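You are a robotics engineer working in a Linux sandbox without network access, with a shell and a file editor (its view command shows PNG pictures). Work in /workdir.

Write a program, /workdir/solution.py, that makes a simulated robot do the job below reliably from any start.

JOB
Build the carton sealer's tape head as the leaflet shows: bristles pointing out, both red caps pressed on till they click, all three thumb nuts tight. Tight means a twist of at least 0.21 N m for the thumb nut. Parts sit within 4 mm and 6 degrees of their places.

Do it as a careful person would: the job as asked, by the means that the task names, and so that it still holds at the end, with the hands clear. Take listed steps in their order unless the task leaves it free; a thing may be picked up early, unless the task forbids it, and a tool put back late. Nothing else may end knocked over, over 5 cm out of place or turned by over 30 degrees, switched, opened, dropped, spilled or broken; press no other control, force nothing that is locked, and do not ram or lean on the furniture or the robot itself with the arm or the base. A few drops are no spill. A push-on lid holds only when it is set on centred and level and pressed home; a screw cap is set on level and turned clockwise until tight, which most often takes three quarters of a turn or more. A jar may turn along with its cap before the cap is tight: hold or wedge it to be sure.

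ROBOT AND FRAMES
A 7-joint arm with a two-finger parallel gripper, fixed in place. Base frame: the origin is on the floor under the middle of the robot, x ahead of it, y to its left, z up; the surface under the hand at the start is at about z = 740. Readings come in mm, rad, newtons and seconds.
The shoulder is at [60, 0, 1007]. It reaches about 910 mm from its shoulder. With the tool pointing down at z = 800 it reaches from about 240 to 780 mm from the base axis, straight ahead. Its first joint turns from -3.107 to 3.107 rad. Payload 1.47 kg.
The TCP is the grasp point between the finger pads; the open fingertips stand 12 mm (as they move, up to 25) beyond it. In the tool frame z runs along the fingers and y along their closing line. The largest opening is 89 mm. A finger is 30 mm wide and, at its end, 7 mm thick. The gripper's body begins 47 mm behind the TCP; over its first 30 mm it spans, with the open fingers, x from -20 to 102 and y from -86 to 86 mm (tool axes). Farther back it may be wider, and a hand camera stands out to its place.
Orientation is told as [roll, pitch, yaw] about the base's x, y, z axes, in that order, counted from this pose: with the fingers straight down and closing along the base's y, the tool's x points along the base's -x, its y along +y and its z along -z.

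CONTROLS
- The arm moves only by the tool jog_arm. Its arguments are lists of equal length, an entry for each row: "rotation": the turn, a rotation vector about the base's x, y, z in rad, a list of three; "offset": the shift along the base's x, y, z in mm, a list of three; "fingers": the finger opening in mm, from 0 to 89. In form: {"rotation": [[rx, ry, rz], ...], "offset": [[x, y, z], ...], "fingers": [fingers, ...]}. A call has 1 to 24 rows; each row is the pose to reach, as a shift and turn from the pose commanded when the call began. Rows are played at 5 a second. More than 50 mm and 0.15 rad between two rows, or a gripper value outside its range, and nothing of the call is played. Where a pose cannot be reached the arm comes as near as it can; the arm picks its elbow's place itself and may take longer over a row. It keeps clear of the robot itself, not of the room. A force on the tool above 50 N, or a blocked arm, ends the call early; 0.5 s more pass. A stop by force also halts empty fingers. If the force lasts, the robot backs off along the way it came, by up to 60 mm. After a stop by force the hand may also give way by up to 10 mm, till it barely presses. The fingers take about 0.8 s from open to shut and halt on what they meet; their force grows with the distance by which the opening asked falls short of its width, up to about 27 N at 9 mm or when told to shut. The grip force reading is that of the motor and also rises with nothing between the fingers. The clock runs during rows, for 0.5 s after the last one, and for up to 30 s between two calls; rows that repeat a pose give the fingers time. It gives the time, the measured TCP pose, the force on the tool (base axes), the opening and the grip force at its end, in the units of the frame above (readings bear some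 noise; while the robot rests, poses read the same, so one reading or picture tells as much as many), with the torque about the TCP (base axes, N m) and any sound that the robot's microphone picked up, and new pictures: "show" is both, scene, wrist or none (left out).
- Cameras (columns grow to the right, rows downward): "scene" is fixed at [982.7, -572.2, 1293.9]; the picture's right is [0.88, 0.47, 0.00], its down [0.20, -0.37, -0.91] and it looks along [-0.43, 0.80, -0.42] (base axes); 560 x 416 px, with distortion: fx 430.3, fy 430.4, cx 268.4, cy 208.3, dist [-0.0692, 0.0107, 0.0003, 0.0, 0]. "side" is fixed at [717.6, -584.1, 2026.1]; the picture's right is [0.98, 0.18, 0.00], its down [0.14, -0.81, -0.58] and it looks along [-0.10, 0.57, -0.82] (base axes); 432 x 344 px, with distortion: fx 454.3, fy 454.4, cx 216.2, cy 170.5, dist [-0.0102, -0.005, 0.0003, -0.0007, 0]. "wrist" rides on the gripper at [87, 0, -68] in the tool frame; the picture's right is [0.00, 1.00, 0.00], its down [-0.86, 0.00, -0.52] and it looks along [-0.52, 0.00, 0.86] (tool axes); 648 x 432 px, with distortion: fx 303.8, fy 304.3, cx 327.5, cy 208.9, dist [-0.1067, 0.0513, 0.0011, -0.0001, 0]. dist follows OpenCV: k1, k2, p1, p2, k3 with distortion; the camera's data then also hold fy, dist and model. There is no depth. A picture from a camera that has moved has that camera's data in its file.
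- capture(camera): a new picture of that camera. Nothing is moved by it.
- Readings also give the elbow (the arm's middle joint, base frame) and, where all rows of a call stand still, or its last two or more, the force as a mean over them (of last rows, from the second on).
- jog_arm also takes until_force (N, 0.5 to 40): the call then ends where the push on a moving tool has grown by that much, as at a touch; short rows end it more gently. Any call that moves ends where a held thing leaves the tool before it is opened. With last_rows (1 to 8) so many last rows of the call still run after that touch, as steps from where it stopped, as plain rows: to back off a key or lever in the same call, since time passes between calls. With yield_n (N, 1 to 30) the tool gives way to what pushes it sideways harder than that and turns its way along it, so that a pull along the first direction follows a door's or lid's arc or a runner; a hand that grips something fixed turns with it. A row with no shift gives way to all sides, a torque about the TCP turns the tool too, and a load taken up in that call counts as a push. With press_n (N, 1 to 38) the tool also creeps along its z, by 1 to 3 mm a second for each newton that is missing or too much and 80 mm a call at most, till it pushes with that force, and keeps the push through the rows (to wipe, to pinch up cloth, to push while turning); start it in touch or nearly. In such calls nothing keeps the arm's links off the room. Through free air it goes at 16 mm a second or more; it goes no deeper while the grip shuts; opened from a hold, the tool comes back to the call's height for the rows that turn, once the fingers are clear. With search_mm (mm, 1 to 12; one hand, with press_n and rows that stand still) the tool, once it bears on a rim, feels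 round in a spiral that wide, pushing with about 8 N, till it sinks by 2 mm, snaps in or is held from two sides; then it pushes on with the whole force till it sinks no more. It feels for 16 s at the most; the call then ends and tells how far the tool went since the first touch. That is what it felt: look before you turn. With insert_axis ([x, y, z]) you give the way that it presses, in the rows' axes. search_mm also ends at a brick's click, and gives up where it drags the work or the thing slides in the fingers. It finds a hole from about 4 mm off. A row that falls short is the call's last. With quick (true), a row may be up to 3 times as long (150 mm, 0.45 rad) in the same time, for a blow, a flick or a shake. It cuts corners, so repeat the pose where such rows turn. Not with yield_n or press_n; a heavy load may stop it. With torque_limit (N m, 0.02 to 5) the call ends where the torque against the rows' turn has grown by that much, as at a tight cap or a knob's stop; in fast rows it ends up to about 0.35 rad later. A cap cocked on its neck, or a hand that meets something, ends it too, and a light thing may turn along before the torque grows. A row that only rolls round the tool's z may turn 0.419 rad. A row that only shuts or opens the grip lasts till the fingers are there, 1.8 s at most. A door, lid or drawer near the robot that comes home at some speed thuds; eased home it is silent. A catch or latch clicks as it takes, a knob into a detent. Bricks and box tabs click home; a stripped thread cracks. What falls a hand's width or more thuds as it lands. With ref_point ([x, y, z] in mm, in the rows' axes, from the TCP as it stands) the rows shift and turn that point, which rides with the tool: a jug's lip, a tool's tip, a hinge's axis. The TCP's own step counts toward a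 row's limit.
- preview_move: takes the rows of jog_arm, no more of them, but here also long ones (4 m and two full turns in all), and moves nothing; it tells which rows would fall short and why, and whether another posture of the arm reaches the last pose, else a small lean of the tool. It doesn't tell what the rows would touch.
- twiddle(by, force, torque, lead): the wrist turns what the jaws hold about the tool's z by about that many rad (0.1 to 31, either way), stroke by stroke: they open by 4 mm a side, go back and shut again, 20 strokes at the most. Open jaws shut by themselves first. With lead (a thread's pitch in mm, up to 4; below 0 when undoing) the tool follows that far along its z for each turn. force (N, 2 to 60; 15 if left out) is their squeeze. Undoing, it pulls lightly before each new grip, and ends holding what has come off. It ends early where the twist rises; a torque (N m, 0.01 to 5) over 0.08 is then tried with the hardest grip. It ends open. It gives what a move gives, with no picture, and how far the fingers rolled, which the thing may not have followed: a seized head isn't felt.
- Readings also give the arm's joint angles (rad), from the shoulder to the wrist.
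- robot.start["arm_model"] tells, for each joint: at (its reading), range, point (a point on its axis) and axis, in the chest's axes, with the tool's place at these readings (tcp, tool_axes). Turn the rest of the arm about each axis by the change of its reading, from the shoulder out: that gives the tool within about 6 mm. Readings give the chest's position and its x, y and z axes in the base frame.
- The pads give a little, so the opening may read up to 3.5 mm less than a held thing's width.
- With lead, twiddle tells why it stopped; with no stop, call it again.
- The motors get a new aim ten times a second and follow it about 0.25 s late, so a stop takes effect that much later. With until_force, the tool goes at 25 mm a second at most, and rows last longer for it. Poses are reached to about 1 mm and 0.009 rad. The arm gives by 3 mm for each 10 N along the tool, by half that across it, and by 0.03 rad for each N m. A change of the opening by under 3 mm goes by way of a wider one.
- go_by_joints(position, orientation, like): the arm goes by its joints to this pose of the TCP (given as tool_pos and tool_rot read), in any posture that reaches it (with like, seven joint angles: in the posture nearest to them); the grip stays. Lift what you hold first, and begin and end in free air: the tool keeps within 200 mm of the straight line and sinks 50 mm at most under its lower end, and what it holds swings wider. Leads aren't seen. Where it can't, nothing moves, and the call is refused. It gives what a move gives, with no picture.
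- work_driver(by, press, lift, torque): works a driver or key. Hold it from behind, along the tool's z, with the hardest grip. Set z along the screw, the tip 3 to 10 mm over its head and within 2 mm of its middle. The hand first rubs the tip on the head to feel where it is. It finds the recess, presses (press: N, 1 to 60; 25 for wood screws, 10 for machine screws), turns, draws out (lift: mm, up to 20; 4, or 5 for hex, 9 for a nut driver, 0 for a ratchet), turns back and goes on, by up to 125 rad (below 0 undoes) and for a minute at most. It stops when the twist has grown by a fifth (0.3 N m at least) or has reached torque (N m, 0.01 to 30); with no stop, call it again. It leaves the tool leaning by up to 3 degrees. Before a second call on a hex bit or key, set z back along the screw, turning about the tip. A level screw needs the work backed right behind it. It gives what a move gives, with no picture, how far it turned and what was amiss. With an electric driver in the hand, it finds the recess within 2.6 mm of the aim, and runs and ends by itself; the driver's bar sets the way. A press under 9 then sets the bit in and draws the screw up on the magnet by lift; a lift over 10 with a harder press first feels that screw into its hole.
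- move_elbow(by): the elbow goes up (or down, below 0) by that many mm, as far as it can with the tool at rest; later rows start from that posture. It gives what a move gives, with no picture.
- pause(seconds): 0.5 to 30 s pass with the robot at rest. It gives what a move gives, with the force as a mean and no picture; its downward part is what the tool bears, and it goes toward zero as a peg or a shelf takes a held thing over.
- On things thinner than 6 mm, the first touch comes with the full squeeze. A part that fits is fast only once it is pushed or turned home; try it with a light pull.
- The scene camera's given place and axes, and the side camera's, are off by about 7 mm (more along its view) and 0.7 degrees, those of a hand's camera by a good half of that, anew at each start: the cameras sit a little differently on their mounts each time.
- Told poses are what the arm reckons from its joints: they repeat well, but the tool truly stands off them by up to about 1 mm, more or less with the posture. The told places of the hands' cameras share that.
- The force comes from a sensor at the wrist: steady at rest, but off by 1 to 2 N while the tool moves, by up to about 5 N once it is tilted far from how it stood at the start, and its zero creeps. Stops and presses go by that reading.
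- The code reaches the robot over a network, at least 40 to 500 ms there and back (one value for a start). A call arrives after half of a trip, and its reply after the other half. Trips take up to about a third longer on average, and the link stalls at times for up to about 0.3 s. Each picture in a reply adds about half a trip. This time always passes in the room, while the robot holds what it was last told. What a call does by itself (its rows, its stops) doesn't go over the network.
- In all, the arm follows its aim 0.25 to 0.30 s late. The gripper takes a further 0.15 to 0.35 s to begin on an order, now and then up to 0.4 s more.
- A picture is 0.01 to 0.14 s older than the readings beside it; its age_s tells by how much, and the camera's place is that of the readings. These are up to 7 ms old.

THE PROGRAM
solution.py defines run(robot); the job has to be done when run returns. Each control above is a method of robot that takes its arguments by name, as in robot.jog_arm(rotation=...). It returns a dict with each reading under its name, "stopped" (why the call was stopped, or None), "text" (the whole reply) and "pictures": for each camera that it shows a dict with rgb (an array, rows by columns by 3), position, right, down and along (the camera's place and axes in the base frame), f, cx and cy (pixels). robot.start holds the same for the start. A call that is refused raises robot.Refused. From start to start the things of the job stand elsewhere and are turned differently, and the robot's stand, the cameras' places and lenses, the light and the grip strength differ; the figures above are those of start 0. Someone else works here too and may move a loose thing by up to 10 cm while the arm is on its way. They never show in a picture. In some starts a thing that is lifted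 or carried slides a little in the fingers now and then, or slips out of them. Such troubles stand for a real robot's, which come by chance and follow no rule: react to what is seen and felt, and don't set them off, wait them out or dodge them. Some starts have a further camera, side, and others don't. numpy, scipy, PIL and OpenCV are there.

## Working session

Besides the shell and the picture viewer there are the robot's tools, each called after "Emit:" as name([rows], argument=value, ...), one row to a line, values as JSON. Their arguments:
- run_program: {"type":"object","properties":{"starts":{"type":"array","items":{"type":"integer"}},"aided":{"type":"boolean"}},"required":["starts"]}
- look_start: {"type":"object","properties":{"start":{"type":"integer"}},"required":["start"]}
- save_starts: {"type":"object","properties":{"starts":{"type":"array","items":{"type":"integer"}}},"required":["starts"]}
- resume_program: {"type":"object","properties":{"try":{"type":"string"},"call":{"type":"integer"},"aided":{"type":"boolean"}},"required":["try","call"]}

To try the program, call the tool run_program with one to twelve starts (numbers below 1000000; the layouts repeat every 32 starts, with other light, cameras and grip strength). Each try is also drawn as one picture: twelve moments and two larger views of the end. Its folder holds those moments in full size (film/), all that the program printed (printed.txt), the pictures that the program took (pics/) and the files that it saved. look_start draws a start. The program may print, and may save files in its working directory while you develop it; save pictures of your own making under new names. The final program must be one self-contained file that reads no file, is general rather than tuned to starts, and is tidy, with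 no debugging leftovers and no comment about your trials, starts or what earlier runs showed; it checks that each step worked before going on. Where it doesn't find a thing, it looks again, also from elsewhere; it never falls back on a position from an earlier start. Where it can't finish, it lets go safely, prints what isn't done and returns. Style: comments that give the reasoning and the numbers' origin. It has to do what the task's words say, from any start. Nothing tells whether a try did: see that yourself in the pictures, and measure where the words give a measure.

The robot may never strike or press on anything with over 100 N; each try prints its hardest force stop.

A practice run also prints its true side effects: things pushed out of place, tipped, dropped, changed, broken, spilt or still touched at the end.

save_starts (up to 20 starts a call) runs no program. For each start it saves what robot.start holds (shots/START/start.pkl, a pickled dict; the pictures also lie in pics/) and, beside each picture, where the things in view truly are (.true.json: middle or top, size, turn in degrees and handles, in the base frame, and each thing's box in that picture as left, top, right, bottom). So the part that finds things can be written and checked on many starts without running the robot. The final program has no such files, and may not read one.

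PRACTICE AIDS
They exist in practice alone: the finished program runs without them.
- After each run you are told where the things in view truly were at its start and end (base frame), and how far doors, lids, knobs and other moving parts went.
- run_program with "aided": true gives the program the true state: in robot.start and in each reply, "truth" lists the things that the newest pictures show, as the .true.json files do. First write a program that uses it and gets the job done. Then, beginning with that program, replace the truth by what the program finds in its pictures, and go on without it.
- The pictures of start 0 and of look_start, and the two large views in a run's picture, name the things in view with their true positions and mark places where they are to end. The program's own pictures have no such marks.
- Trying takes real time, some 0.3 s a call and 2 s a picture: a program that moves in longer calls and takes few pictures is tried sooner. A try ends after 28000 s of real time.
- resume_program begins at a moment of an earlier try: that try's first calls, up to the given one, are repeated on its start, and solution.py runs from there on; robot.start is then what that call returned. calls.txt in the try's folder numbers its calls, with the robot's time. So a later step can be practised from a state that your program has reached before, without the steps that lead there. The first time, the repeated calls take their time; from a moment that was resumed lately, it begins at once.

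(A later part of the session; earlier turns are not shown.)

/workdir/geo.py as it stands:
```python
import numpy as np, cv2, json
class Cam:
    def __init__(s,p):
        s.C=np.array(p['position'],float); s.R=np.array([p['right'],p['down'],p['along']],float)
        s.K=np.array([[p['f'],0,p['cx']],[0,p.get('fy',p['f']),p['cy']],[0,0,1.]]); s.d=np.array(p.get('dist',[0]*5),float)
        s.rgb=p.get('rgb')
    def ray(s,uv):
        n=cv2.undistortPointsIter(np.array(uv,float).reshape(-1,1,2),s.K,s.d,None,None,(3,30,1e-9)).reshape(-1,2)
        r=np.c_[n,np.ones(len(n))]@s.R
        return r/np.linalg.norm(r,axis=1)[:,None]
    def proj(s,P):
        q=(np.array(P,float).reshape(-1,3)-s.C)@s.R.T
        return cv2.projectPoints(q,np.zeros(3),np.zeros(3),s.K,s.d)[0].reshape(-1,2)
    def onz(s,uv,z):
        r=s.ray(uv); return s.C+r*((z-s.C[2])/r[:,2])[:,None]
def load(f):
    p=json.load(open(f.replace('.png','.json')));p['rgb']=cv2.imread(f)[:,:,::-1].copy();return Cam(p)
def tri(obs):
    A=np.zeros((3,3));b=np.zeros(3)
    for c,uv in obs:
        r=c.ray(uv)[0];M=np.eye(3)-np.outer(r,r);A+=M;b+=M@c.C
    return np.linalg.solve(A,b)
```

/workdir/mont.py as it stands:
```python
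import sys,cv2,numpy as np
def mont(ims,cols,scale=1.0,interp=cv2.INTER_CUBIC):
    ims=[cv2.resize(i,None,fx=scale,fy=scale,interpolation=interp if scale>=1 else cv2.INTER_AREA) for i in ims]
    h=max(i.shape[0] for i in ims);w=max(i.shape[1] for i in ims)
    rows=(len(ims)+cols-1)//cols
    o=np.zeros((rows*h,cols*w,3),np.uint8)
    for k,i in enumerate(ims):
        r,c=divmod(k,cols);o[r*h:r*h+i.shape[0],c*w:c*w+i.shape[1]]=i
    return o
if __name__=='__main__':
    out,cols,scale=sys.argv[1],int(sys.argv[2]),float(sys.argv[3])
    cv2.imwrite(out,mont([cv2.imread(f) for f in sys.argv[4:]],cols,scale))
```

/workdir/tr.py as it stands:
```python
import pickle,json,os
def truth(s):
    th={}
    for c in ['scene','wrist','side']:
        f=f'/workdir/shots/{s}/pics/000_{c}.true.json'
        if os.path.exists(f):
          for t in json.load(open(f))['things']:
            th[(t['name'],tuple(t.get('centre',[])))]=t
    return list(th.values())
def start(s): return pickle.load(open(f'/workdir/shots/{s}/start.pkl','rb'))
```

View /workdir/v/a.png

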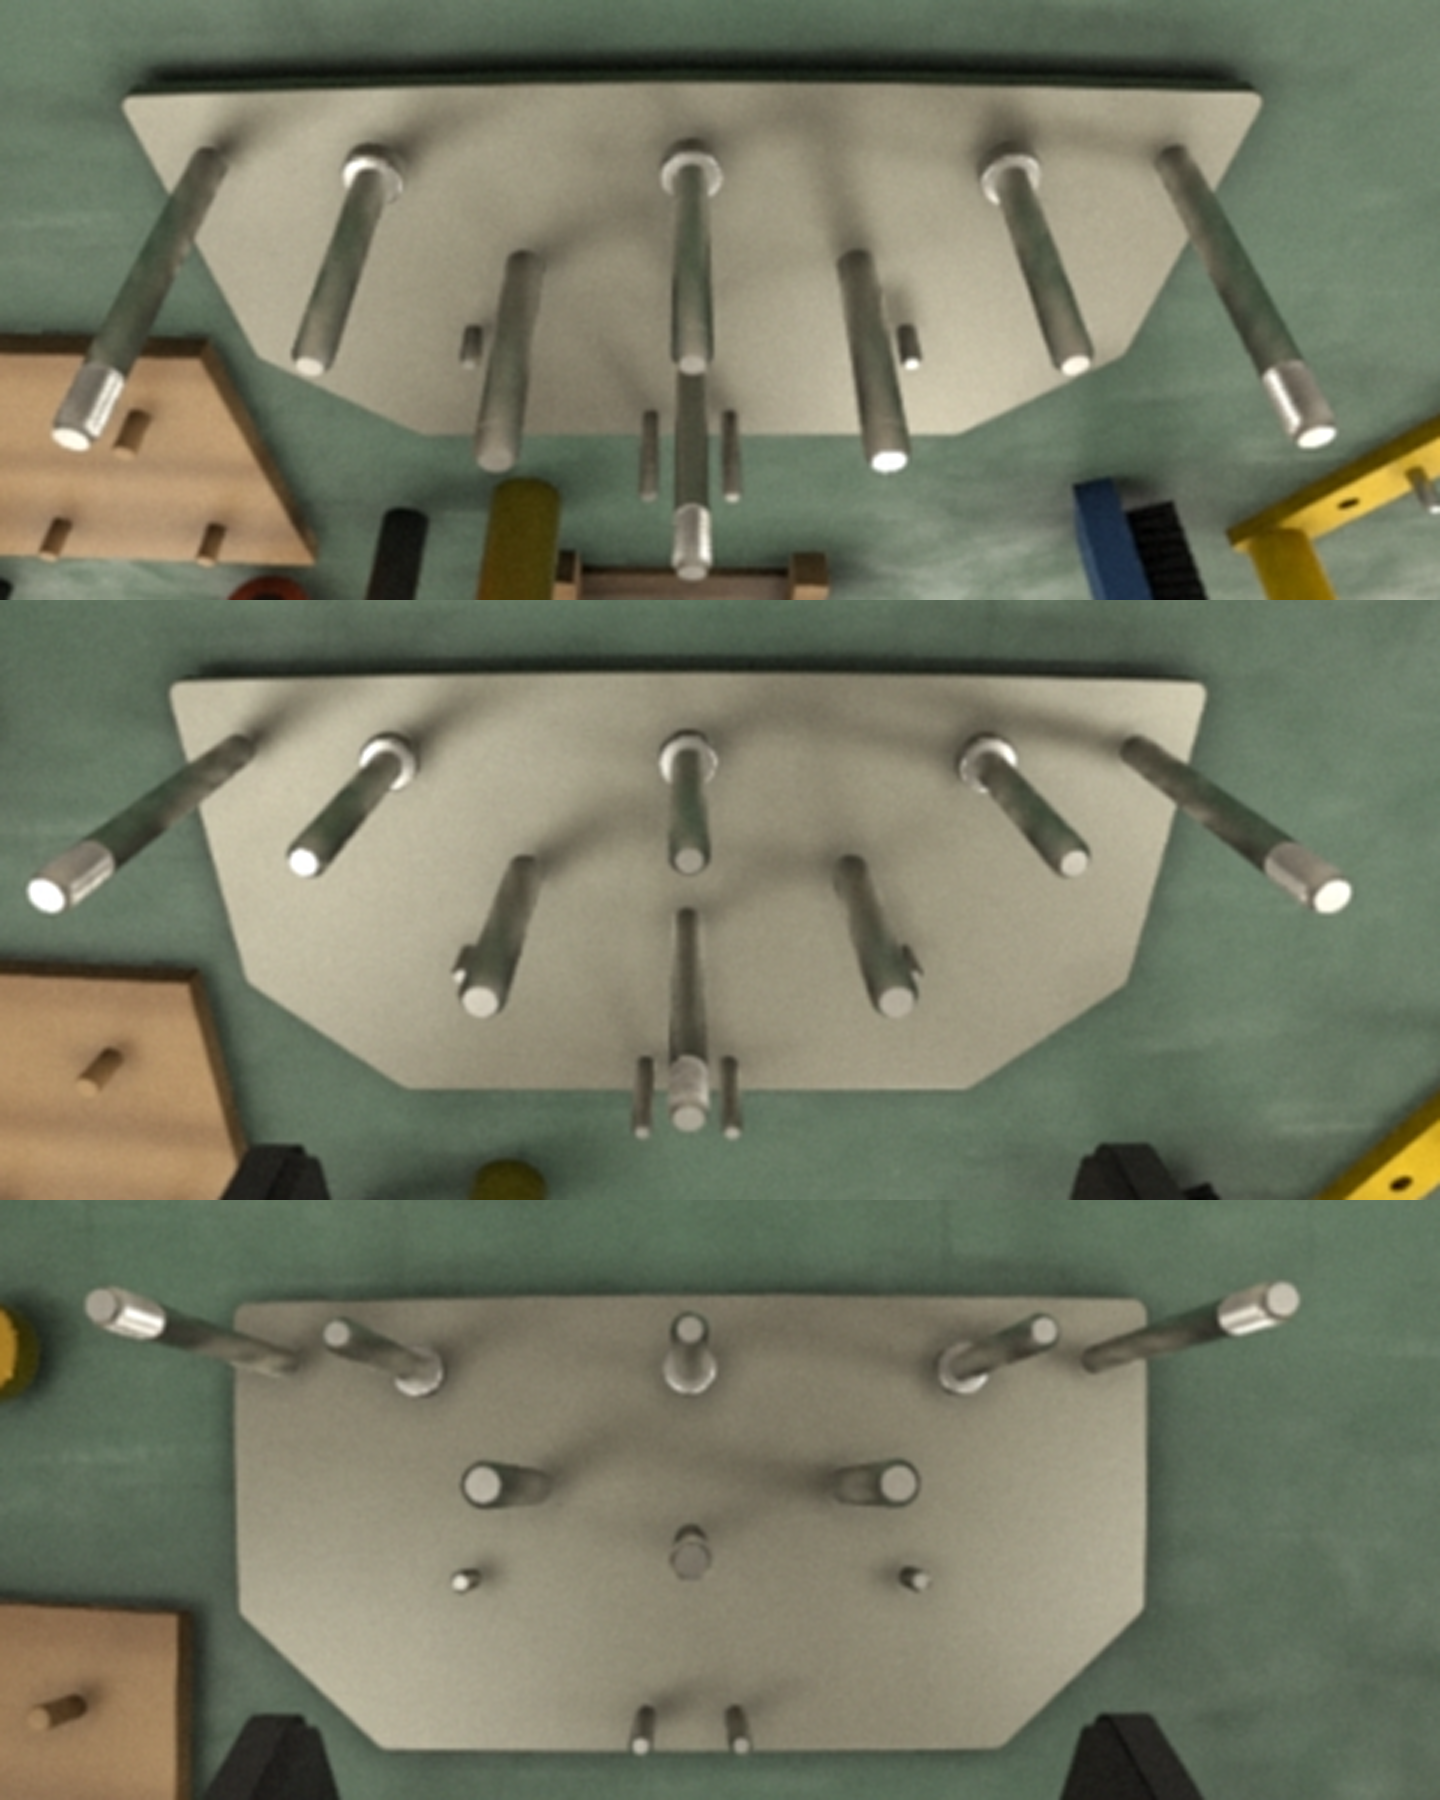

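View /workdir/v/b.png

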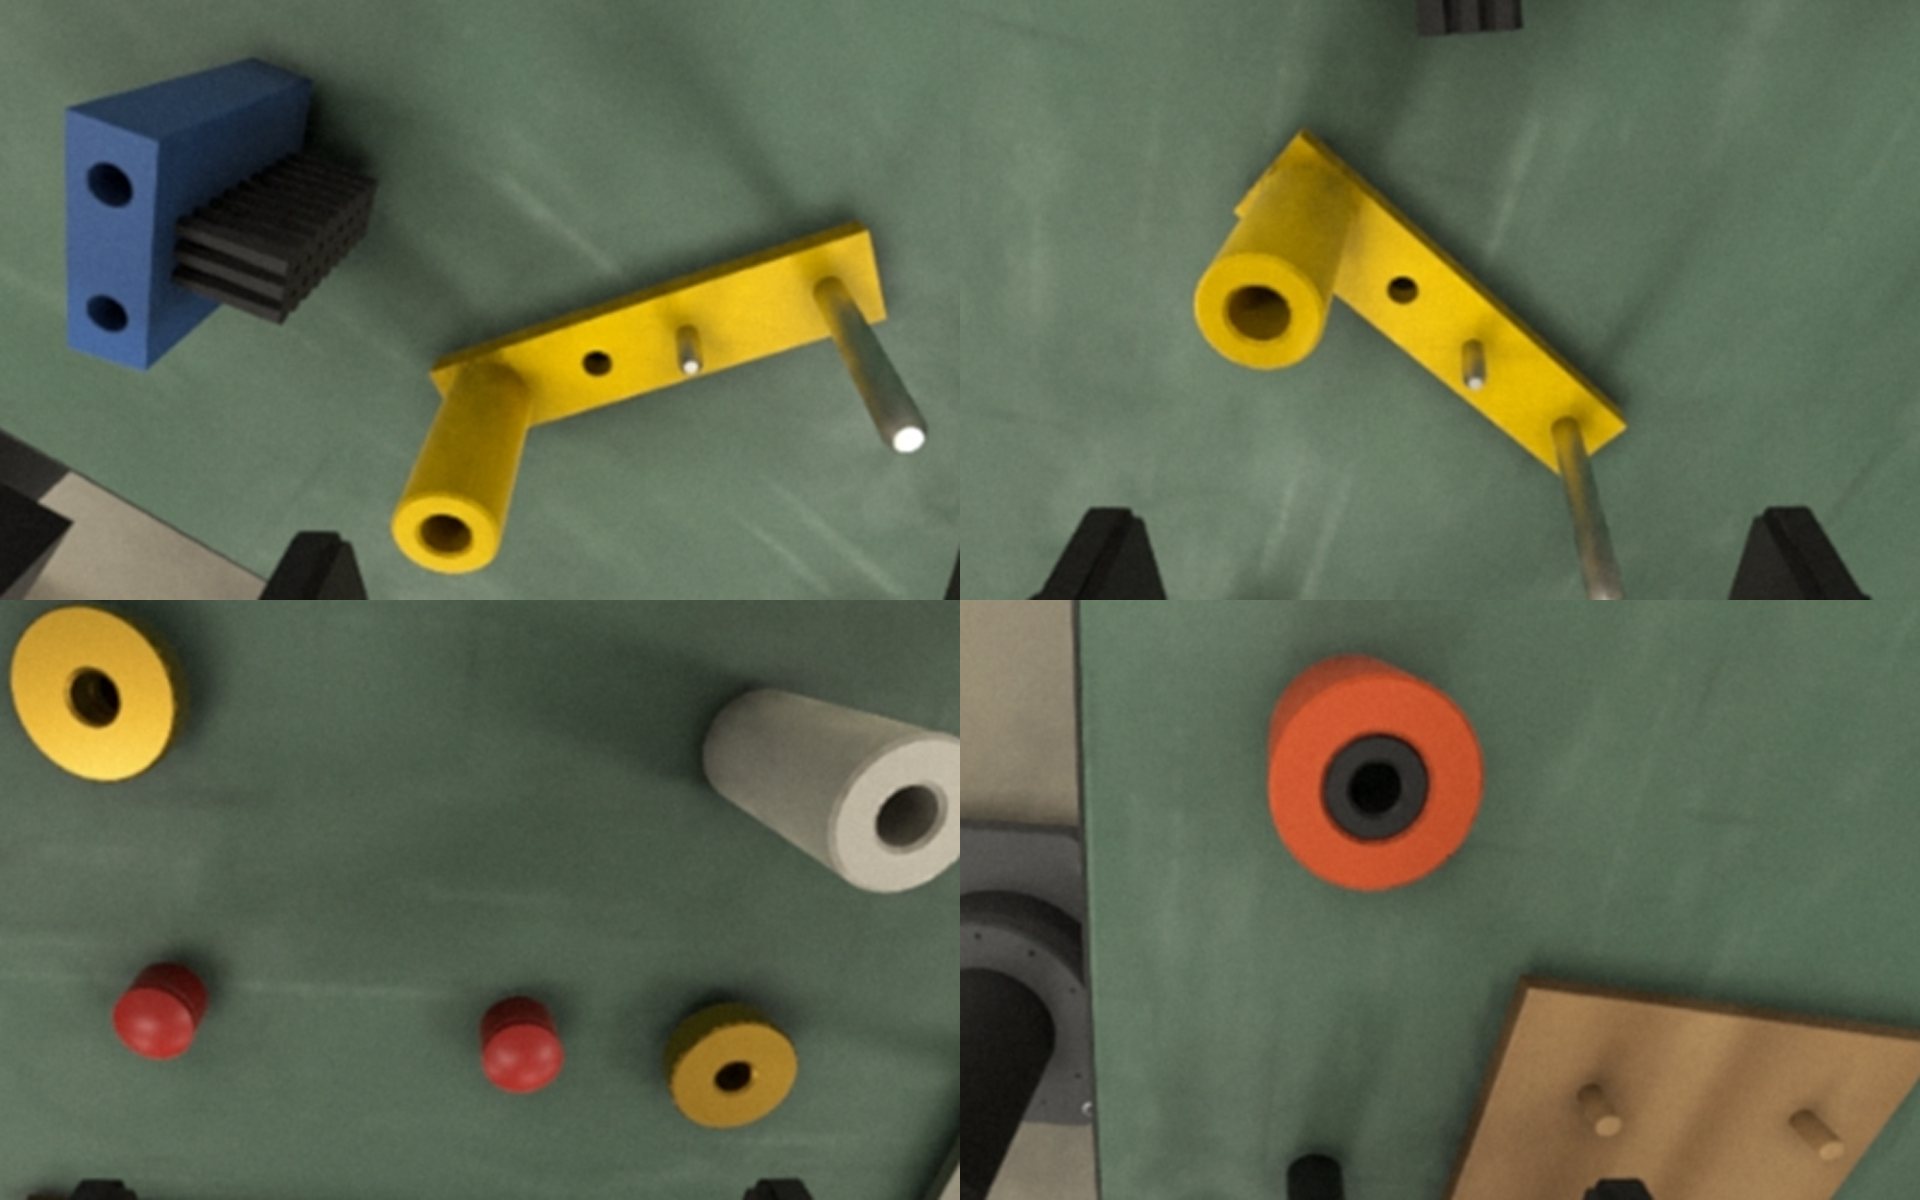

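View /workdir/v/c.png

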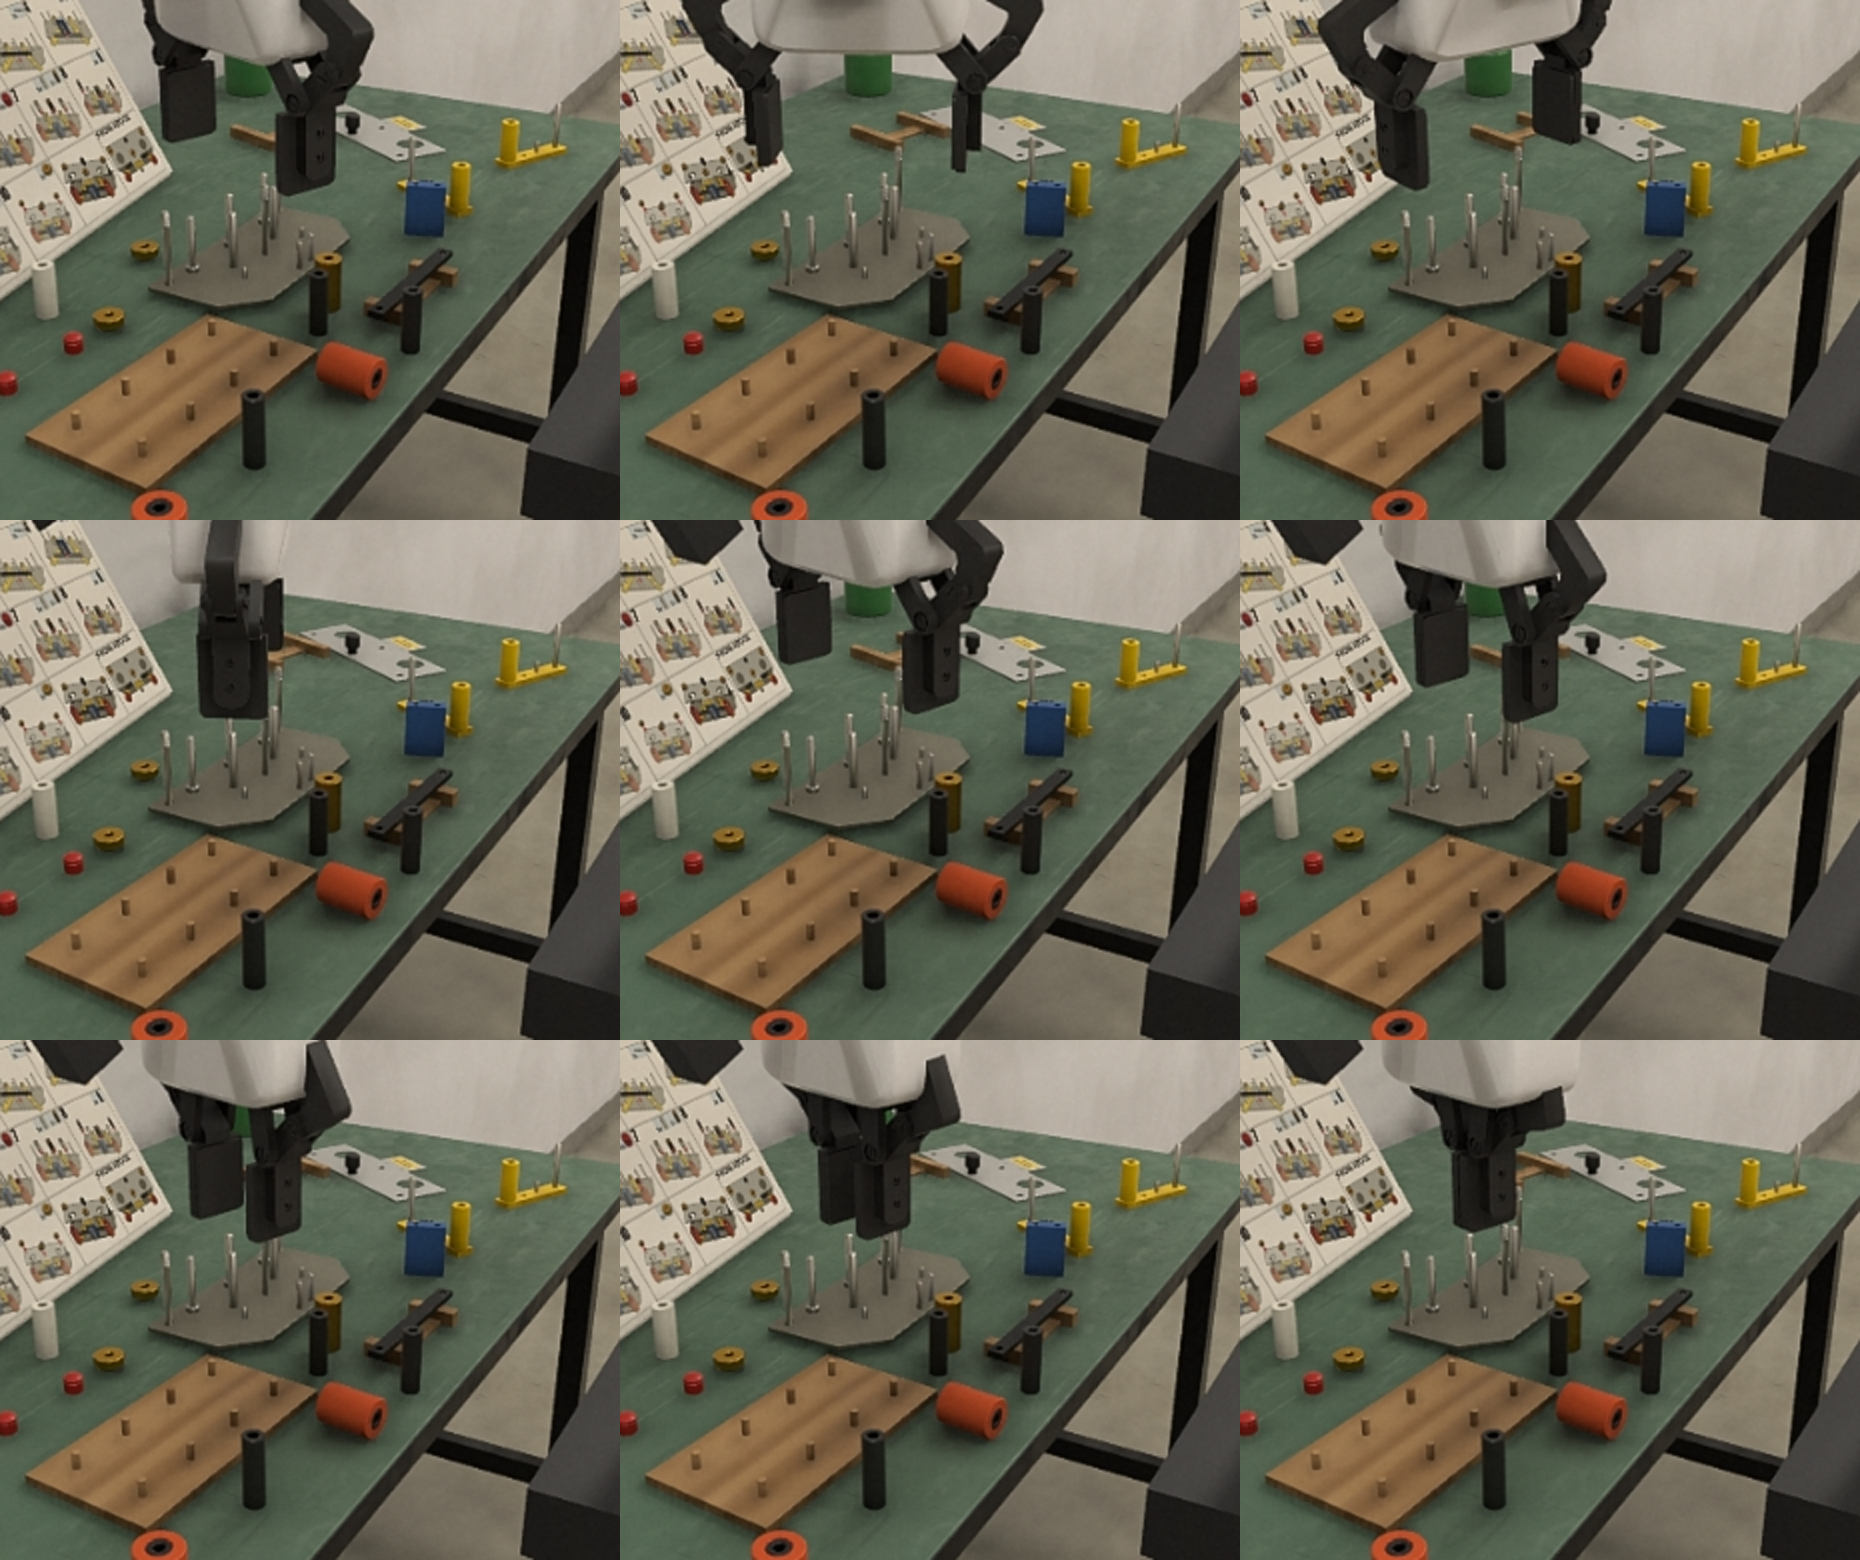

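```bash
cd /workdir
python3 -c "
from geo import *
from tr import *
import glob
from scipy.spatial.transform import Rotation as Rot
np.set_printoptions(precision=2,suppress=True,linewidth=150)
for s in range(6):
    d=start(s);w=d['pictures']['wrist'];R=Rot.from_euler('xyz',d['tool_rot']).as_matrix()@np.diag([-1,1,-1.])
    print(R.T@(w['position']-d['tool_pos']),R.T@w['along']*100,R.T@w['right']*100,w['f'],w['cx'],w['cy'],w['dist'],w['rgb'].shape)
fs=sorted(glob.glob('runs/006_start2/pics/*wrist.png'))
A,B,C=[load(fs[k]) for k in (28,19,25)]
def t(a,b,c):
    P=tri([(A,(np.array(a)-1)/3+[100,60]),(B,(np.array(b)-[1,601])/3+[100,90]),(C,(np.array(c)-[1,1201])/3+[100,100])])-[519,21,740]
    return np.array([-P[1],P[0],P[2]])
for n,a,b,c in [('studL',(70,437),(46,895),(100,1307)),('studR',(1316,434),(1331,895),(1283,1299)),('studM',(692,571),(688,1118),(690,1560)),('rolL',(310,365),(303,862),(337,1333)),('rolM',(692,364),(688,860),(689,1329)),('rolR',(1075,364),(1073,862),(1044,1329)),('pivL',(495,461),(480,1000),(482,1485)),('pivR',(889,460),(896,1000),(898,1482)),('stop',(912,363),(915,972),(920,1581)),('brL',(649,496),(642,1132),(640,1745)),('brR',(733,496),(733,1132),(741,1745)),('c1',(120,97),(168,681),(235,1303)),('c2',(258,355),(247,978),(239,1612)),('c3',(424,433),(408,1087),(383,1748)),('c4',(957,432),(968,1087),(1000,1747)),('c5',(1124,353),(1127,979),(1143,1608)),('c6',(1264,92),(1208,682),(1145,1298))]:
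    print(n,t(a,b,c))
from mont import mont
def rect(k,c,yaw,z,w,h,s=5):
    V=load(fs[k]);u,v=np.meshgrid(np.arange(-w,w,1/s),np.arange(h,-h,-1/s));a=np.radians(yaw)
    P=np.stack([c[0]+u*np.cos(a)-v*np.sin(a),c[1]+u*np.sin(a)+v*np.cos(a),u*0+z],-1)
    m=V.proj(P).reshape(*u.shape,2).astype('f4');o=cv2.remap(V.rgb[:,:,::-1],m[...,0],m[...,1],cv2.INTER_CUBIC)
    o=(255*(o/255.)**.7).astype('u1')
    for x in range(-w//10*10,w,10):
        for y in range(-h//10*10,h,10): cv2.circle(o,(int((x+w)*s),int((h-y)*s)),3 if x%50==0 and y%50==0 else 1,(255,0,255),-1)
    return o
cv2.imwrite('v/a.png',np.vstack([rect(14,(602,-444),-30,743,140,70),np.hstack([rect(5,(427,-229),-27,746,80,30),rect(10,(402,-141),21,800,60,30)]),rect(30,(345,24),-91,763,140,30)]))
"
```

```text
[ 87.1   0.4 -67.7] [-51.66   0.04  85.63] [  0.11 100.     0.02] 303.8 327.5 208.9 [-0.11  0.05  0.   -0.    0.  ] (432, 648, 3)
[ 86.66   0.27 -67.97] [-51.87  -0.02  85.49] [ -0.12 100.    -0.05] 303.8 327.5 208.9 [-0.11  0.05  0.   -0.    0.  ] (432, 648, 3)
[ 86.5    0.57 -67.9 ] [-51.68  -0.05  85.61] [ -0.04 100.     0.04] 303.8 327.5 208.9 [-0.11  0.05  0.   -0.    0.  ] (432, 648, 3)
[ 87.    -0.67 -67.9 ] [-51.72  -0.05  85.59] [ -0.05 100.     0.02] 303.8 327.5 208.9 [-0.11  0.05  0.   -0.    0.  ] (432, 648, 3)
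[ 86.2   -0.32 -67.8 ] [-51.79  -0.06  85.54] [  0.03 100.     0.09] 303.8 327.5 208.9 [-0.11  0.05  0.   -0.    0.  ] (432, 648, 3)
[ 87.    -0.07 -67.7 ] [-51.74  -0.07  85.58] [ -0.04 100.     0.05] 303.8 327.5 208.9 [-0.11  0.05  0.   -0.    0.  ] (432, 648, 3)
studL [-110.18   44.39   88.88]
studR [112.58  45.    89.  ]
studM [ 1.1  -3.52 89.62]
rolL [-71.38  41.68  70.17]
rolM [ 1.01 41.65 70.23]
rolR [73.75 42.   70.28]
pivL [-41.15  10.46  70.33]
pivR [43.5  10.78 70.42]
stop [ 61.38 -14.19  20.38]
brL [-10.71 -51.9   39.26]
brR [ 13.63 -51.98  39.2 ]
c1 [-123.65   61.29    8.96]
c2 [-124.38  -23.77    8.29]
c3 [-83.64 -61.76   8.84]
c4 [ 87.5  -62.16   8.23]
c5 [127.83 -23.56   8.09]
c6 [126.95  61.82   8.33]
```

View /workdir/v/a.png

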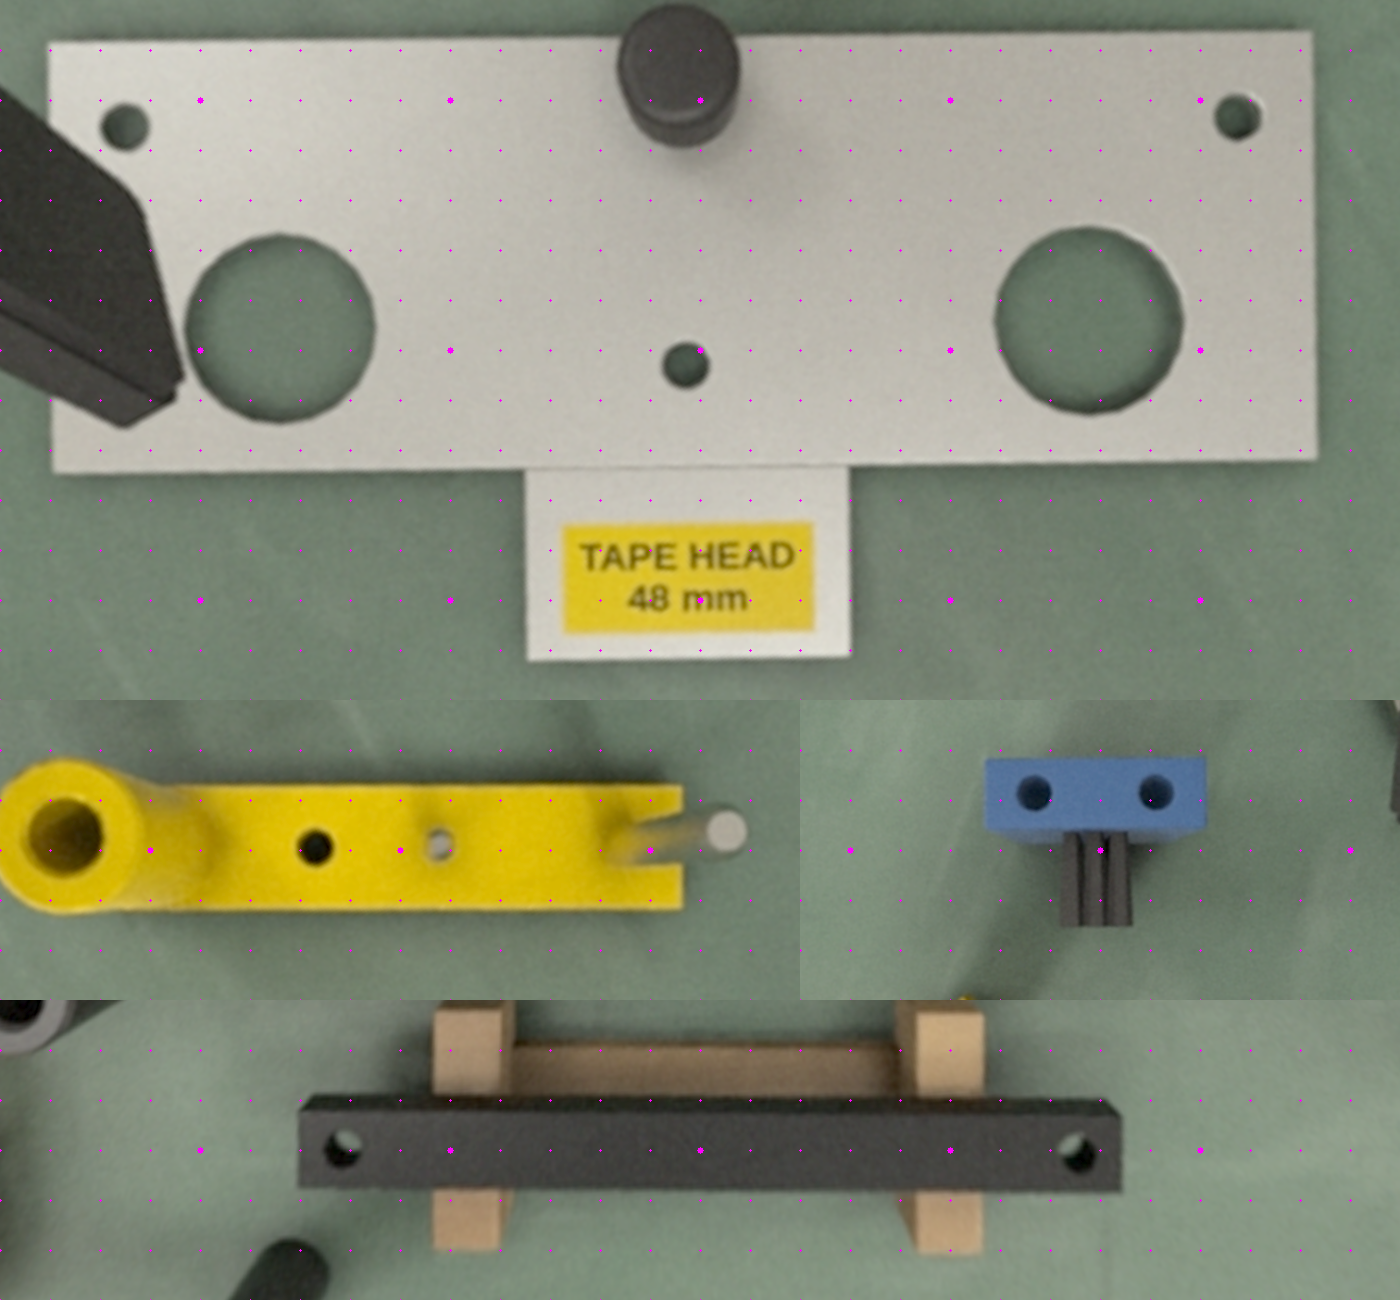

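```bash
cd /workdir; mkdir -p src; cat > src/a_geom.py <<'E'
import cv2
import numpy as np
from scipy import ndimage
from scipy.spatial.transform import Rotation

# ----------------------------------------------------------------------------------------
# Poses: 4 x 4 matrices, mm and rad.
# ----------------------------------------------------------------------------------------

BENCH = 740.0                           # height of the bench top, from the robot's data sheet
X, Y, Z = np.eye(3)
TOOL_DOWN = np.diag([-1.0, 1.0, -1.0])  # the tool's axes at roll = pitch = yaw = 0


def pose(shift=(0, 0, 0), turn=(0, 0, 0)):
    """Pose from a shift and a rotation (vector or matrix)."""
    T = np.eye(4)
    turn = np.asarray(turn, float)
    T[:3, :3] = turn if turn.ndim == 2 else cv2.Rodrigues(turn)[0]
    T[:3, 3] = shift
    return T


def inv(T):
    return pose(-T[:3, :3].T @ T[:3, 3], T[:3, :3].T)


def apply(T, points):
    return np.asarray(points, float) @ T[:3, :3].T + T[:3, 3]


def rotvec(T):
    return Rotation.from_matrix(T[:3, :3]).as_rotvec()


def shifted(T, shift):
    return pose(shift) @ T


def nudged(T, twist):
    """T shifted by twist[:3] and turned about its own origin by twist[3:], in outer axes."""
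    return pose(T[:3, 3] + twist[:3], pose(turn=twist[3:])[:3, :3] @ T[:3, :3])


def twist_between(A, B):
    """The twist with which nudged() takes A to B."""
    return np.r_[B[:3, 3] - A[:3, 3], rotvec(B[:3, :3] @ A[:3, :3].T)]


def norm(v):
    return float(np.linalg.norm(v))


def unit(v):
    return v / np.maximum(np.linalg.norm(v, axis=-1, keepdims=True), 1e-9)


def wrap(angle):
    return (angle + np.pi) % (2 * np.pi) - np.pi


def heading(v):
    return float(np.arctan2(v[1], v[0]))


def lean(T):
    """Angle between a pose's z axis and the vertical."""
    return float(np.arccos(np.clip(T[2, 2], -1, 1)))


# ----------------------------------------------------------------------------------------
# Solids. Every thing is a few upright cylinders and convex prisms. The same solids give the
# outlines to look for, what hides what, and the clearance of the hand.
# ----------------------------------------------------------------------------------------

EDGE_STEP = 2.0  # mm between edge samples: about 4 px in a close picture


def line(a, b):
    """Samples of a straight edge as rows of point and tangent, kept off its corners."""
    a, b = np.asarray(a, float), np.asarray(b, float)
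    count = int(np.clip(norm(b - a) / EDGE_STEP, 2, 60))
    t = np.linspace(0, 1, count + 2)[1:-1, None]
    return np.c_[a + t * (b - a), np.tile(unit(b - a), (count, 1))]


def circle(x, y, z, radius):
    t = np.linspace(0, 2 * np.pi, 4 * max(4, int(1.6 * radius / EDGE_STEP)), endpoint=False)
    cos, sin = np.cos(t), np.sin(t)
    return np.c_[x + radius * cos, y + radius * sin, z + 0 * t, -sin, cos, 0 * t]


def outline(corners, z):
    return np.vstack([line((*a, z), (*b, z)) for a, b in zip(corners, np.roll(corners, -1, 0))])


def rectangle(x0, x1, y0, y1):
    return [(x0, y0), (x1, y0), (x1, y1), (x0, y1)]


def span_inside(start, rate):
    """Range of t in which start + rate * t <= 0 holds in every column."""
    t = -start / np.where(np.abs(rate) < 1e-9, 1e-9, rate)
    falling = rate <= -1e-9
    return np.where(falling, t, -np.inf).max(1), np.where(falling, np.inf, t).min(1)


class Prism:
    def __init__(self, corners, z0, z1, colour):
        """corners: the convex footprint, anticlockwise."""
        self.corners, self.z0, self.z1, self.colour = np.array(corners, float), z0, z1, colour
        along = unit(np.roll(self.corners, -1, 0) - self.corners)
        out = np.c_[along[:, 1], -along[:, 0]]
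        self.normals = np.vstack([np.c_[out, np.zeros(len(out))], Z, -Z])
        self.levels = np.r_[(out * self.corners).sum(1), z1, -z0]
        self.hull = np.array([(*c, z) for z in (z0, z1) for c in self.corners])

    def distance(self, points):
        beyond = points @ self.normals.T - self.levels
        return np.where(beyond.max(1) > 0, np.linalg.norm(np.maximum(beyond, 0), axis=1), beyond.max(1))

    def crossing(self, eye, rays, grow):
        return span_inside(self.normals @ eye - self.levels - grow, rays @ self.normals.T)

    def edges(self):
        uprights = [line((*c, self.z0), (*c, self.z1)) for c in self.corners]
        return np.vstack([outline(self.corners, self.z0), outline(self.corners, self.z1)] + uprights)


class Cylinder:
    def __init__(self, x, y, radius, z0, z1, colour):
        self.centre, self.radius = np.array([x, y], float), radius
        self.z0, self.z1, self.colour = z0, z1, colour
        self.hull = self.edges()[:, :3]

    def distance(self, points):
        side = np.linalg.norm(points[:, :2] - self.centre, axis=1) - self.radius
        end = np.maximum(self.z0 - points[:, 2], points[:, 2] - self.z1)
        return np.where((side > 0) & (end > 0), np.hypot(side, end), np.maximum(side, end))

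    def crossing(self, eye, rays, grow):
        enter, leave = span_inside(np.array([eye[2] - self.z1, self.z0 - eye[2]]) - grow, rays[:, 2:] * [1, -1])
        off = eye[:2] - self.centre
        a, b = (rays[:, :2] ** 2).sum(1) + 1e-9, rays[:, :2] @ off
        root = np.sqrt(np.maximum(b * b - a * (off @ off - (self.radius + grow) ** 2), 0))
        return np.maximum(enter, (-b - root) / a), np.minimum(leave, (-b + root) / a)

    def edges(self, chamfer=0.0):
        """Both rims; a chamfered rim shows at the middle of its chamfer."""
        c = chamfer / 2
        return np.vstack([circle(*self.centre, z, self.radius - c) for z in (self.z0 + c, self.z1 - c)])

    def flanks(self, eye):
        """The two lines along which the mantle turns away from the eye."""
        off = eye[:2] - self.centre
        if norm(off) < 1.5 * self.radius:
            return np.zeros((0, 6))
        half = np.arccos(self.radius / norm(off))
        feet = [self.centre + self.radius * np.array([np.cos(a), np.sin(a)])
                for a in (heading(off) - half, heading(off) + half)]
        return np.vstack([line((*foot, self.z0), (*foot, self.z1)) for foot in feet])


def box(x0, x1, y0, y1, z0, z1, colour=None):
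    return Prism(rectangle(x0, x1, y0, y1), z0, z1, colour)


def hidden_by(solids, T, eye, points, grow):
    """Which points lie behind the solids at pose T, these being grown by so many mm."""
    back = inv(T)
    eye, points = apply(back, eye), apply(back, points)
    hidden = np.zeros(len(points), bool)
    for solid in solids:
        enter, leave = solid.crossing(eye, points - eye, grow)
        hidden |= np.maximum(enter, 0) < np.minimum(leave, 1)
    return hidden

E
cat > shapefit.py <<'E'
import sys,glob,json;sys.path.insert(0,'src')
from a_geom import *
import a_geom
from geo import load
from mont import mont
np.set_printoptions(precision=2,suppress=True,linewidth=170)
def proj(V,T,P):
    q=apply(inv(T),P);x=q[:,:2]/np.maximum(q[:,2:],1);r=(x**2).sum(1,keepdims=True);k1,k2,p1,p2,k3=V.d
    d=x*(1+k1*r+k2*r*r)+np.c_[2*p1*x[:,0]*x[:,1]+p2*(r[:,0]+2*x[:,0]**2),p1*(r[:,0]+2*x[:,1]**2)+2*p2*x[:,0]*x[:,1]]
    return d*[V.K[0,0],V.K[1,1]]+V.K[:2,2]
def seek(V,uv,n,reach):
    s=np.arange(-reach-1.5,reach+1.51,.5);t=n[:,::-1]*[1,-1];pr=0
    for k in (-1,0,1):
        m=(uv[:,None]+k*t[:,None]+s[None,:,None]*n[:,None]).astype('f4');pr=pr+cv2.remap(V.fl,m[...,0],m[...,1],cv2.INTER_CUBIC)/3
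    g=np.linalg.norm(pr[:,4:]-pr[:,:-4],axis=2)/2;s=s[2:-2]
    pk=(g[:,1:-1]>=g[:,:-2])&(g[:,1:-1]>g[:,2:])
    sc=pk*np.sqrt(g[:,1:-1])*np.exp(-.5*(s[1:-1]/(.7*reach))**2);i=sc.argmax(1)+1;r=np.arange(len(i))
    a,b,c=g[r,i-1],g[r,i],g[r,i+1]
    return s[i]+.25*(a-c)/np.minimum(a-2*b+c,-1e-6)*(sc.max(1)>0),b*(sc.max(1)>0)
FING=[box(-18,18,40,62,-60,16),box(-18,18,-62,-40,-60,16),box(-18,18,30,90,-80,-22),box(-18,18,-90,-30,-80,-22)]
MOUNT=pose([87,0,-68],np.array([[0,1,0],[-.8560,0,-.5170],[-.5170,0,.8560]]).T)
def views(run,idx):
    fs=sorted(glob.glob(f'runs/{run}/pics/*wrist.png'));o=[]
    for k in idx:
        V=load(fs[k]);V.T=pose(V.C,Rotation.from_matrix(V.R.T).as_matrix());V.fl=V.rgb.astype('f4');o.append(V)
    return o
def fit(build,par,T0,Vs,mount,sig_pose,sig_mount,jit=(.3,.001),reaches=(7,5,4,3,2,2,2),draw=None,sig_f=1e-6):
    names=list(par);n=len(names);x=np.r_[list(par.values()),np.zeros(6),mount,0,np.zeros(6*len(Vs))].astype(float);x0=x.copy()
    sig=np.r_[np.full(n,2.),sig_pose,sig_mount,sig_f,np.tile([jit[0]]*3+[jit[1]]*3,len(Vs))]
    def geo(x,k,eye=None):
        S,E=build(**dict(zip(names,x[:n])));T=nudged(T0,x[n:n+6]);C=nudged(Vs[k].T@inv(MOUNT),x[n+13+6*k:n+19+6*k])@nudged(MOUNT,x[n+6:n+12])
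        e=apply(inv(T),C[:3,3]);E=np.vstack(E+[s.flanks(e) for s in S if isinstance(s,Cylinder)])
        return S,T,C,apply(T,E[:,:3]),E[:,3:]@T[:3,:3].T
    def pj(x,V,C,P): return (proj(V,C,P)-V.K[:2,2])*(1+x[n+12])+V.K[:2,2]
    for reach in reaches:
        H=np.diag(1/sig**2);g=-(x-x0)/sig**2;ims=[];allr=[]
        for k,V in enumerate(Vs):
            S,T,C,P,D=geo(x,k);uv=pj(x,V,C,P);d=pj(x,V,C,P+.1*D)-uv;nn=unit(d)[:,::-1]*[1,-1]
            ok=~hidden_by(S,T,C[:3,3],P,-.15)&~hidden_by(FING,V.T@inv(MOUNT),C[:3,3],P,1)&(uv>8).all(1)&(uv<[640,424]).all(1)
            uv,nn=uv[ok],nn[ok];r,st=seek(V,uv,nn,reach)
            w=(st>3)*np.minimum(st/20,1)/(1+(r/(.25*reach))**2)/.8**2
            J=np.zeros((len(r),len(x)))
            for i in list(range(n+13))+list(range(n+13+6*k,n+19+6*k)):
                for h in (1e-5,-1e-5):
                    y=x.copy();y[i]+=h;_,_,C2,P2,_=geo(y,k)
                    if len(P2)==len(P): J[:,i]=((pj(y,V,C2,P2[ok])-uv)*nn).sum(1)/h;break
            H+=J.T@(J*w[:,None]);g+=J.T@(w*r);allr.append(r[st>8])
            if draw:
                s=draw;c=((uv.min(0)+uv.max(0))/2).astype(int);hw=np.array([300,220])//s;lo=np.maximum(c-hw,0)
                im=cv2.resize(V.rgb[lo[1]:lo[1]+2*hw[1],lo[0]:lo[0]+2*hw[0],::-1],None,fx=s,fy=s,interpolation=cv2.INTER_CUBIC)
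                for p in uv: cv2.circle(im,tuple(((p-lo+.5)*s).astype(int)),0,(255,0,255),1+(s>2))
                ims.append(im)
        x+=np.linalg.solve(H,g)
    sd=np.sqrt(np.diag(np.linalg.inv(H)))
    print(' '.join(f'{k}={v:.2f}' + (f'(±{s:.1f})' if s>.15 else '') for k,v,s in zip(names,x,sd)))
    T=nudged(T0,x[n:n+6]);print(' pose',T[:3,3],np.degrees(rotvec(T)),'mount',x[n+6:n+9],np.degrees(x[n+9:n+12]),'f',round(x[n+12],4),'mad',np.median(abs(np.concatenate(allr))).round(3))
    j=x[n+13:].reshape(-1,6);print(' jitter rms',j[:,:3].std(0),j[:,3:].std(0)*1000)
    return x[n+6:n+12],ims
def plate(t,cx,cy,sx,sy,my,sz,sr,st,rx,ry,rz,rr,rt,px,py,pz,pr,pt,ox,oy,oz,orr,bx,by,bz,br,cz,cr,hy):
    cor=[(-125,hy),(-125,cy),(-cx,-hy),(cx,-hy),(125,cy),(125,hy)]
    S=[Prism(cor,0,t,None)];E=[outline(cor,t)]
    def pin(x,y,r,z,top,z0=t): S.append(Cylinder(x,y,r,z0,z-1.5,None));E.append(circle(x,y,z,top))
    for s in (-1,1):
        pin(s*sx,sy,sr,sz,st);pin(s*px,py,pr,pz,pt);pin(s*ox,oy,orr,oz,orr-.7);pin(s*bx,by,br,bz,br-.7)
    pin(0,my,sr,sz,st)
    for s in (-1,0,1): pin(s*rx,ry,rr,rz,rt,cz);E.append(circle(s*rx,ry,cz,cr))
    return S,E
def arm(t,x0,x1,w,hr,hz,hb,ox,orr,lx,lz,lr,ax,az,ar,at):
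    S=[box(x0,x1,-w,w,0,t),Cylinder(0,0,hr,t,hz-.4,None),Cylinder(lx,0,lr,t,lz-1,None),Cylinder(ax,0,ar,t,az-1.5,None)]
    return S,[outline(S[0].corners,t),circle(0,0,hz-.4,hr-.4),circle(0,0,hz,hb),circle(ox,0,t,orr),circle(lx,0,lz,lr-.7),circle(ax,0,az,at)]
def brush(w,d,h,hx,hr,bw,bl,b0,b1):
    S=[box(-w,w,-d,d,0,h),box(-bw,bw,-bl,-d,b0,b1)]
    return S,[S[0].edges(),S[1].edges(),circle(hx,0,h,hr),circle(-hx,0,h,hr)]
def cover(t,y0,y1,tw,ty,sx,sy,my,hr,wx,wy,wr,ky,kr,kz,k0,nr,w):
    S=[box(-w,w,y0,61.5,0,t),Cylinder(0,ky,kr,k0,kz-.5,None),Cylinder(0,ky,nr,t,k0,None)]
    return S,[outline([(-w,61.5),(-w,y0),(-tw,y0),(-tw,ty),(tw,ty),(tw,y0),(w,y0),(w,61.5)],t),circle(sx,sy,t,hr),circle(-sx,sy,t,hr),circle(0,my,t,hr),circle(wx,wy,t,wr),circle(-wx,wy,t,wr),S[1].edges(.6)]
def link(l,w,t,hx,hr):
    S=[box(-l,l,-w,w,0,t)];return S,[S[0].edges(),circle(hx,0,t,hr),circle(-hx,0,t,hr)]
def tube(r,h,b,rt):
    S=[Cylinder(0,0,r,0,h-.4,None)];return S,[circle(0,0,h-.4,rt),circle(0,0,h,b),circle(0,0,0.,r)]
if __name__=='__main__':
    R='006_start2';A=lambda x,y,a,z=740:pose([x,y,z],[0,0,np.radians(a)]);flat=[5,5,1e-3,1e-5,1e-5,.1];fix=[1e-4]*3+[1e-6]*3
    par=dict(t=7,cx=85,cy=-23.5,sx=110,sy=44.5,my=-3.5,sz=88,sr=4,st=3.2,rx=72,ry=41.5,rz=69,rr=4,rt=3,px=42,py=10.5,pz=69,pr=5,pt=4,ox=60,oy=-14.2,oz=19,orr=2.5,bx=12,by=-51.5,bz=38,br=2.5,cz=12,cr=7,hy=61.5)
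    m,ims=fit(plate,par,A(519,21,-90),views(R,range(15,29)),np.zeros(6),flat,[5,5,1e-3]+[.01]*3,draw=2,sig_f=.01)
    cv2.imwrite('v/a.png',mont(ims[:9],3))
    np.save('m.npy',m)
E
time python3 shapefit.py
```

```text
t=9.47(±0.2) cx=85.10 cy=-23.58 sx=110.04 sy=44.62 my=-3.52 sz=89.98(±0.2) sr=3.87 st=3.01 rx=72.05 ry=41.54 rz=70.72(±0.2) rr=3.90 rt=2.51 px=42.02 py=10.52 pz=70.77(±0.2) pr=4.90 pt=3.53 ox=59.29 oy=-14.20 oz=20.04(±0.2) orr=1.93 bx=12.01 by=-51.56 bz=39.68(±0.2) br=2.61 cz=14.85(±0.2) cr=6.63 hy=61.45
 pose [519.81  21.94 740.  ] [ -0.    -0.   -90.04] mount [-0.25 -1.45  0.  ] [0.12 0.17 0.19] f 0.0013 mad 0.193
 jitter rms [0.28 0.18 0.31] [0.27 0.28 0.4 ]
real	0m12.365s
user	0m22.474s
sys	0m0.140s
```

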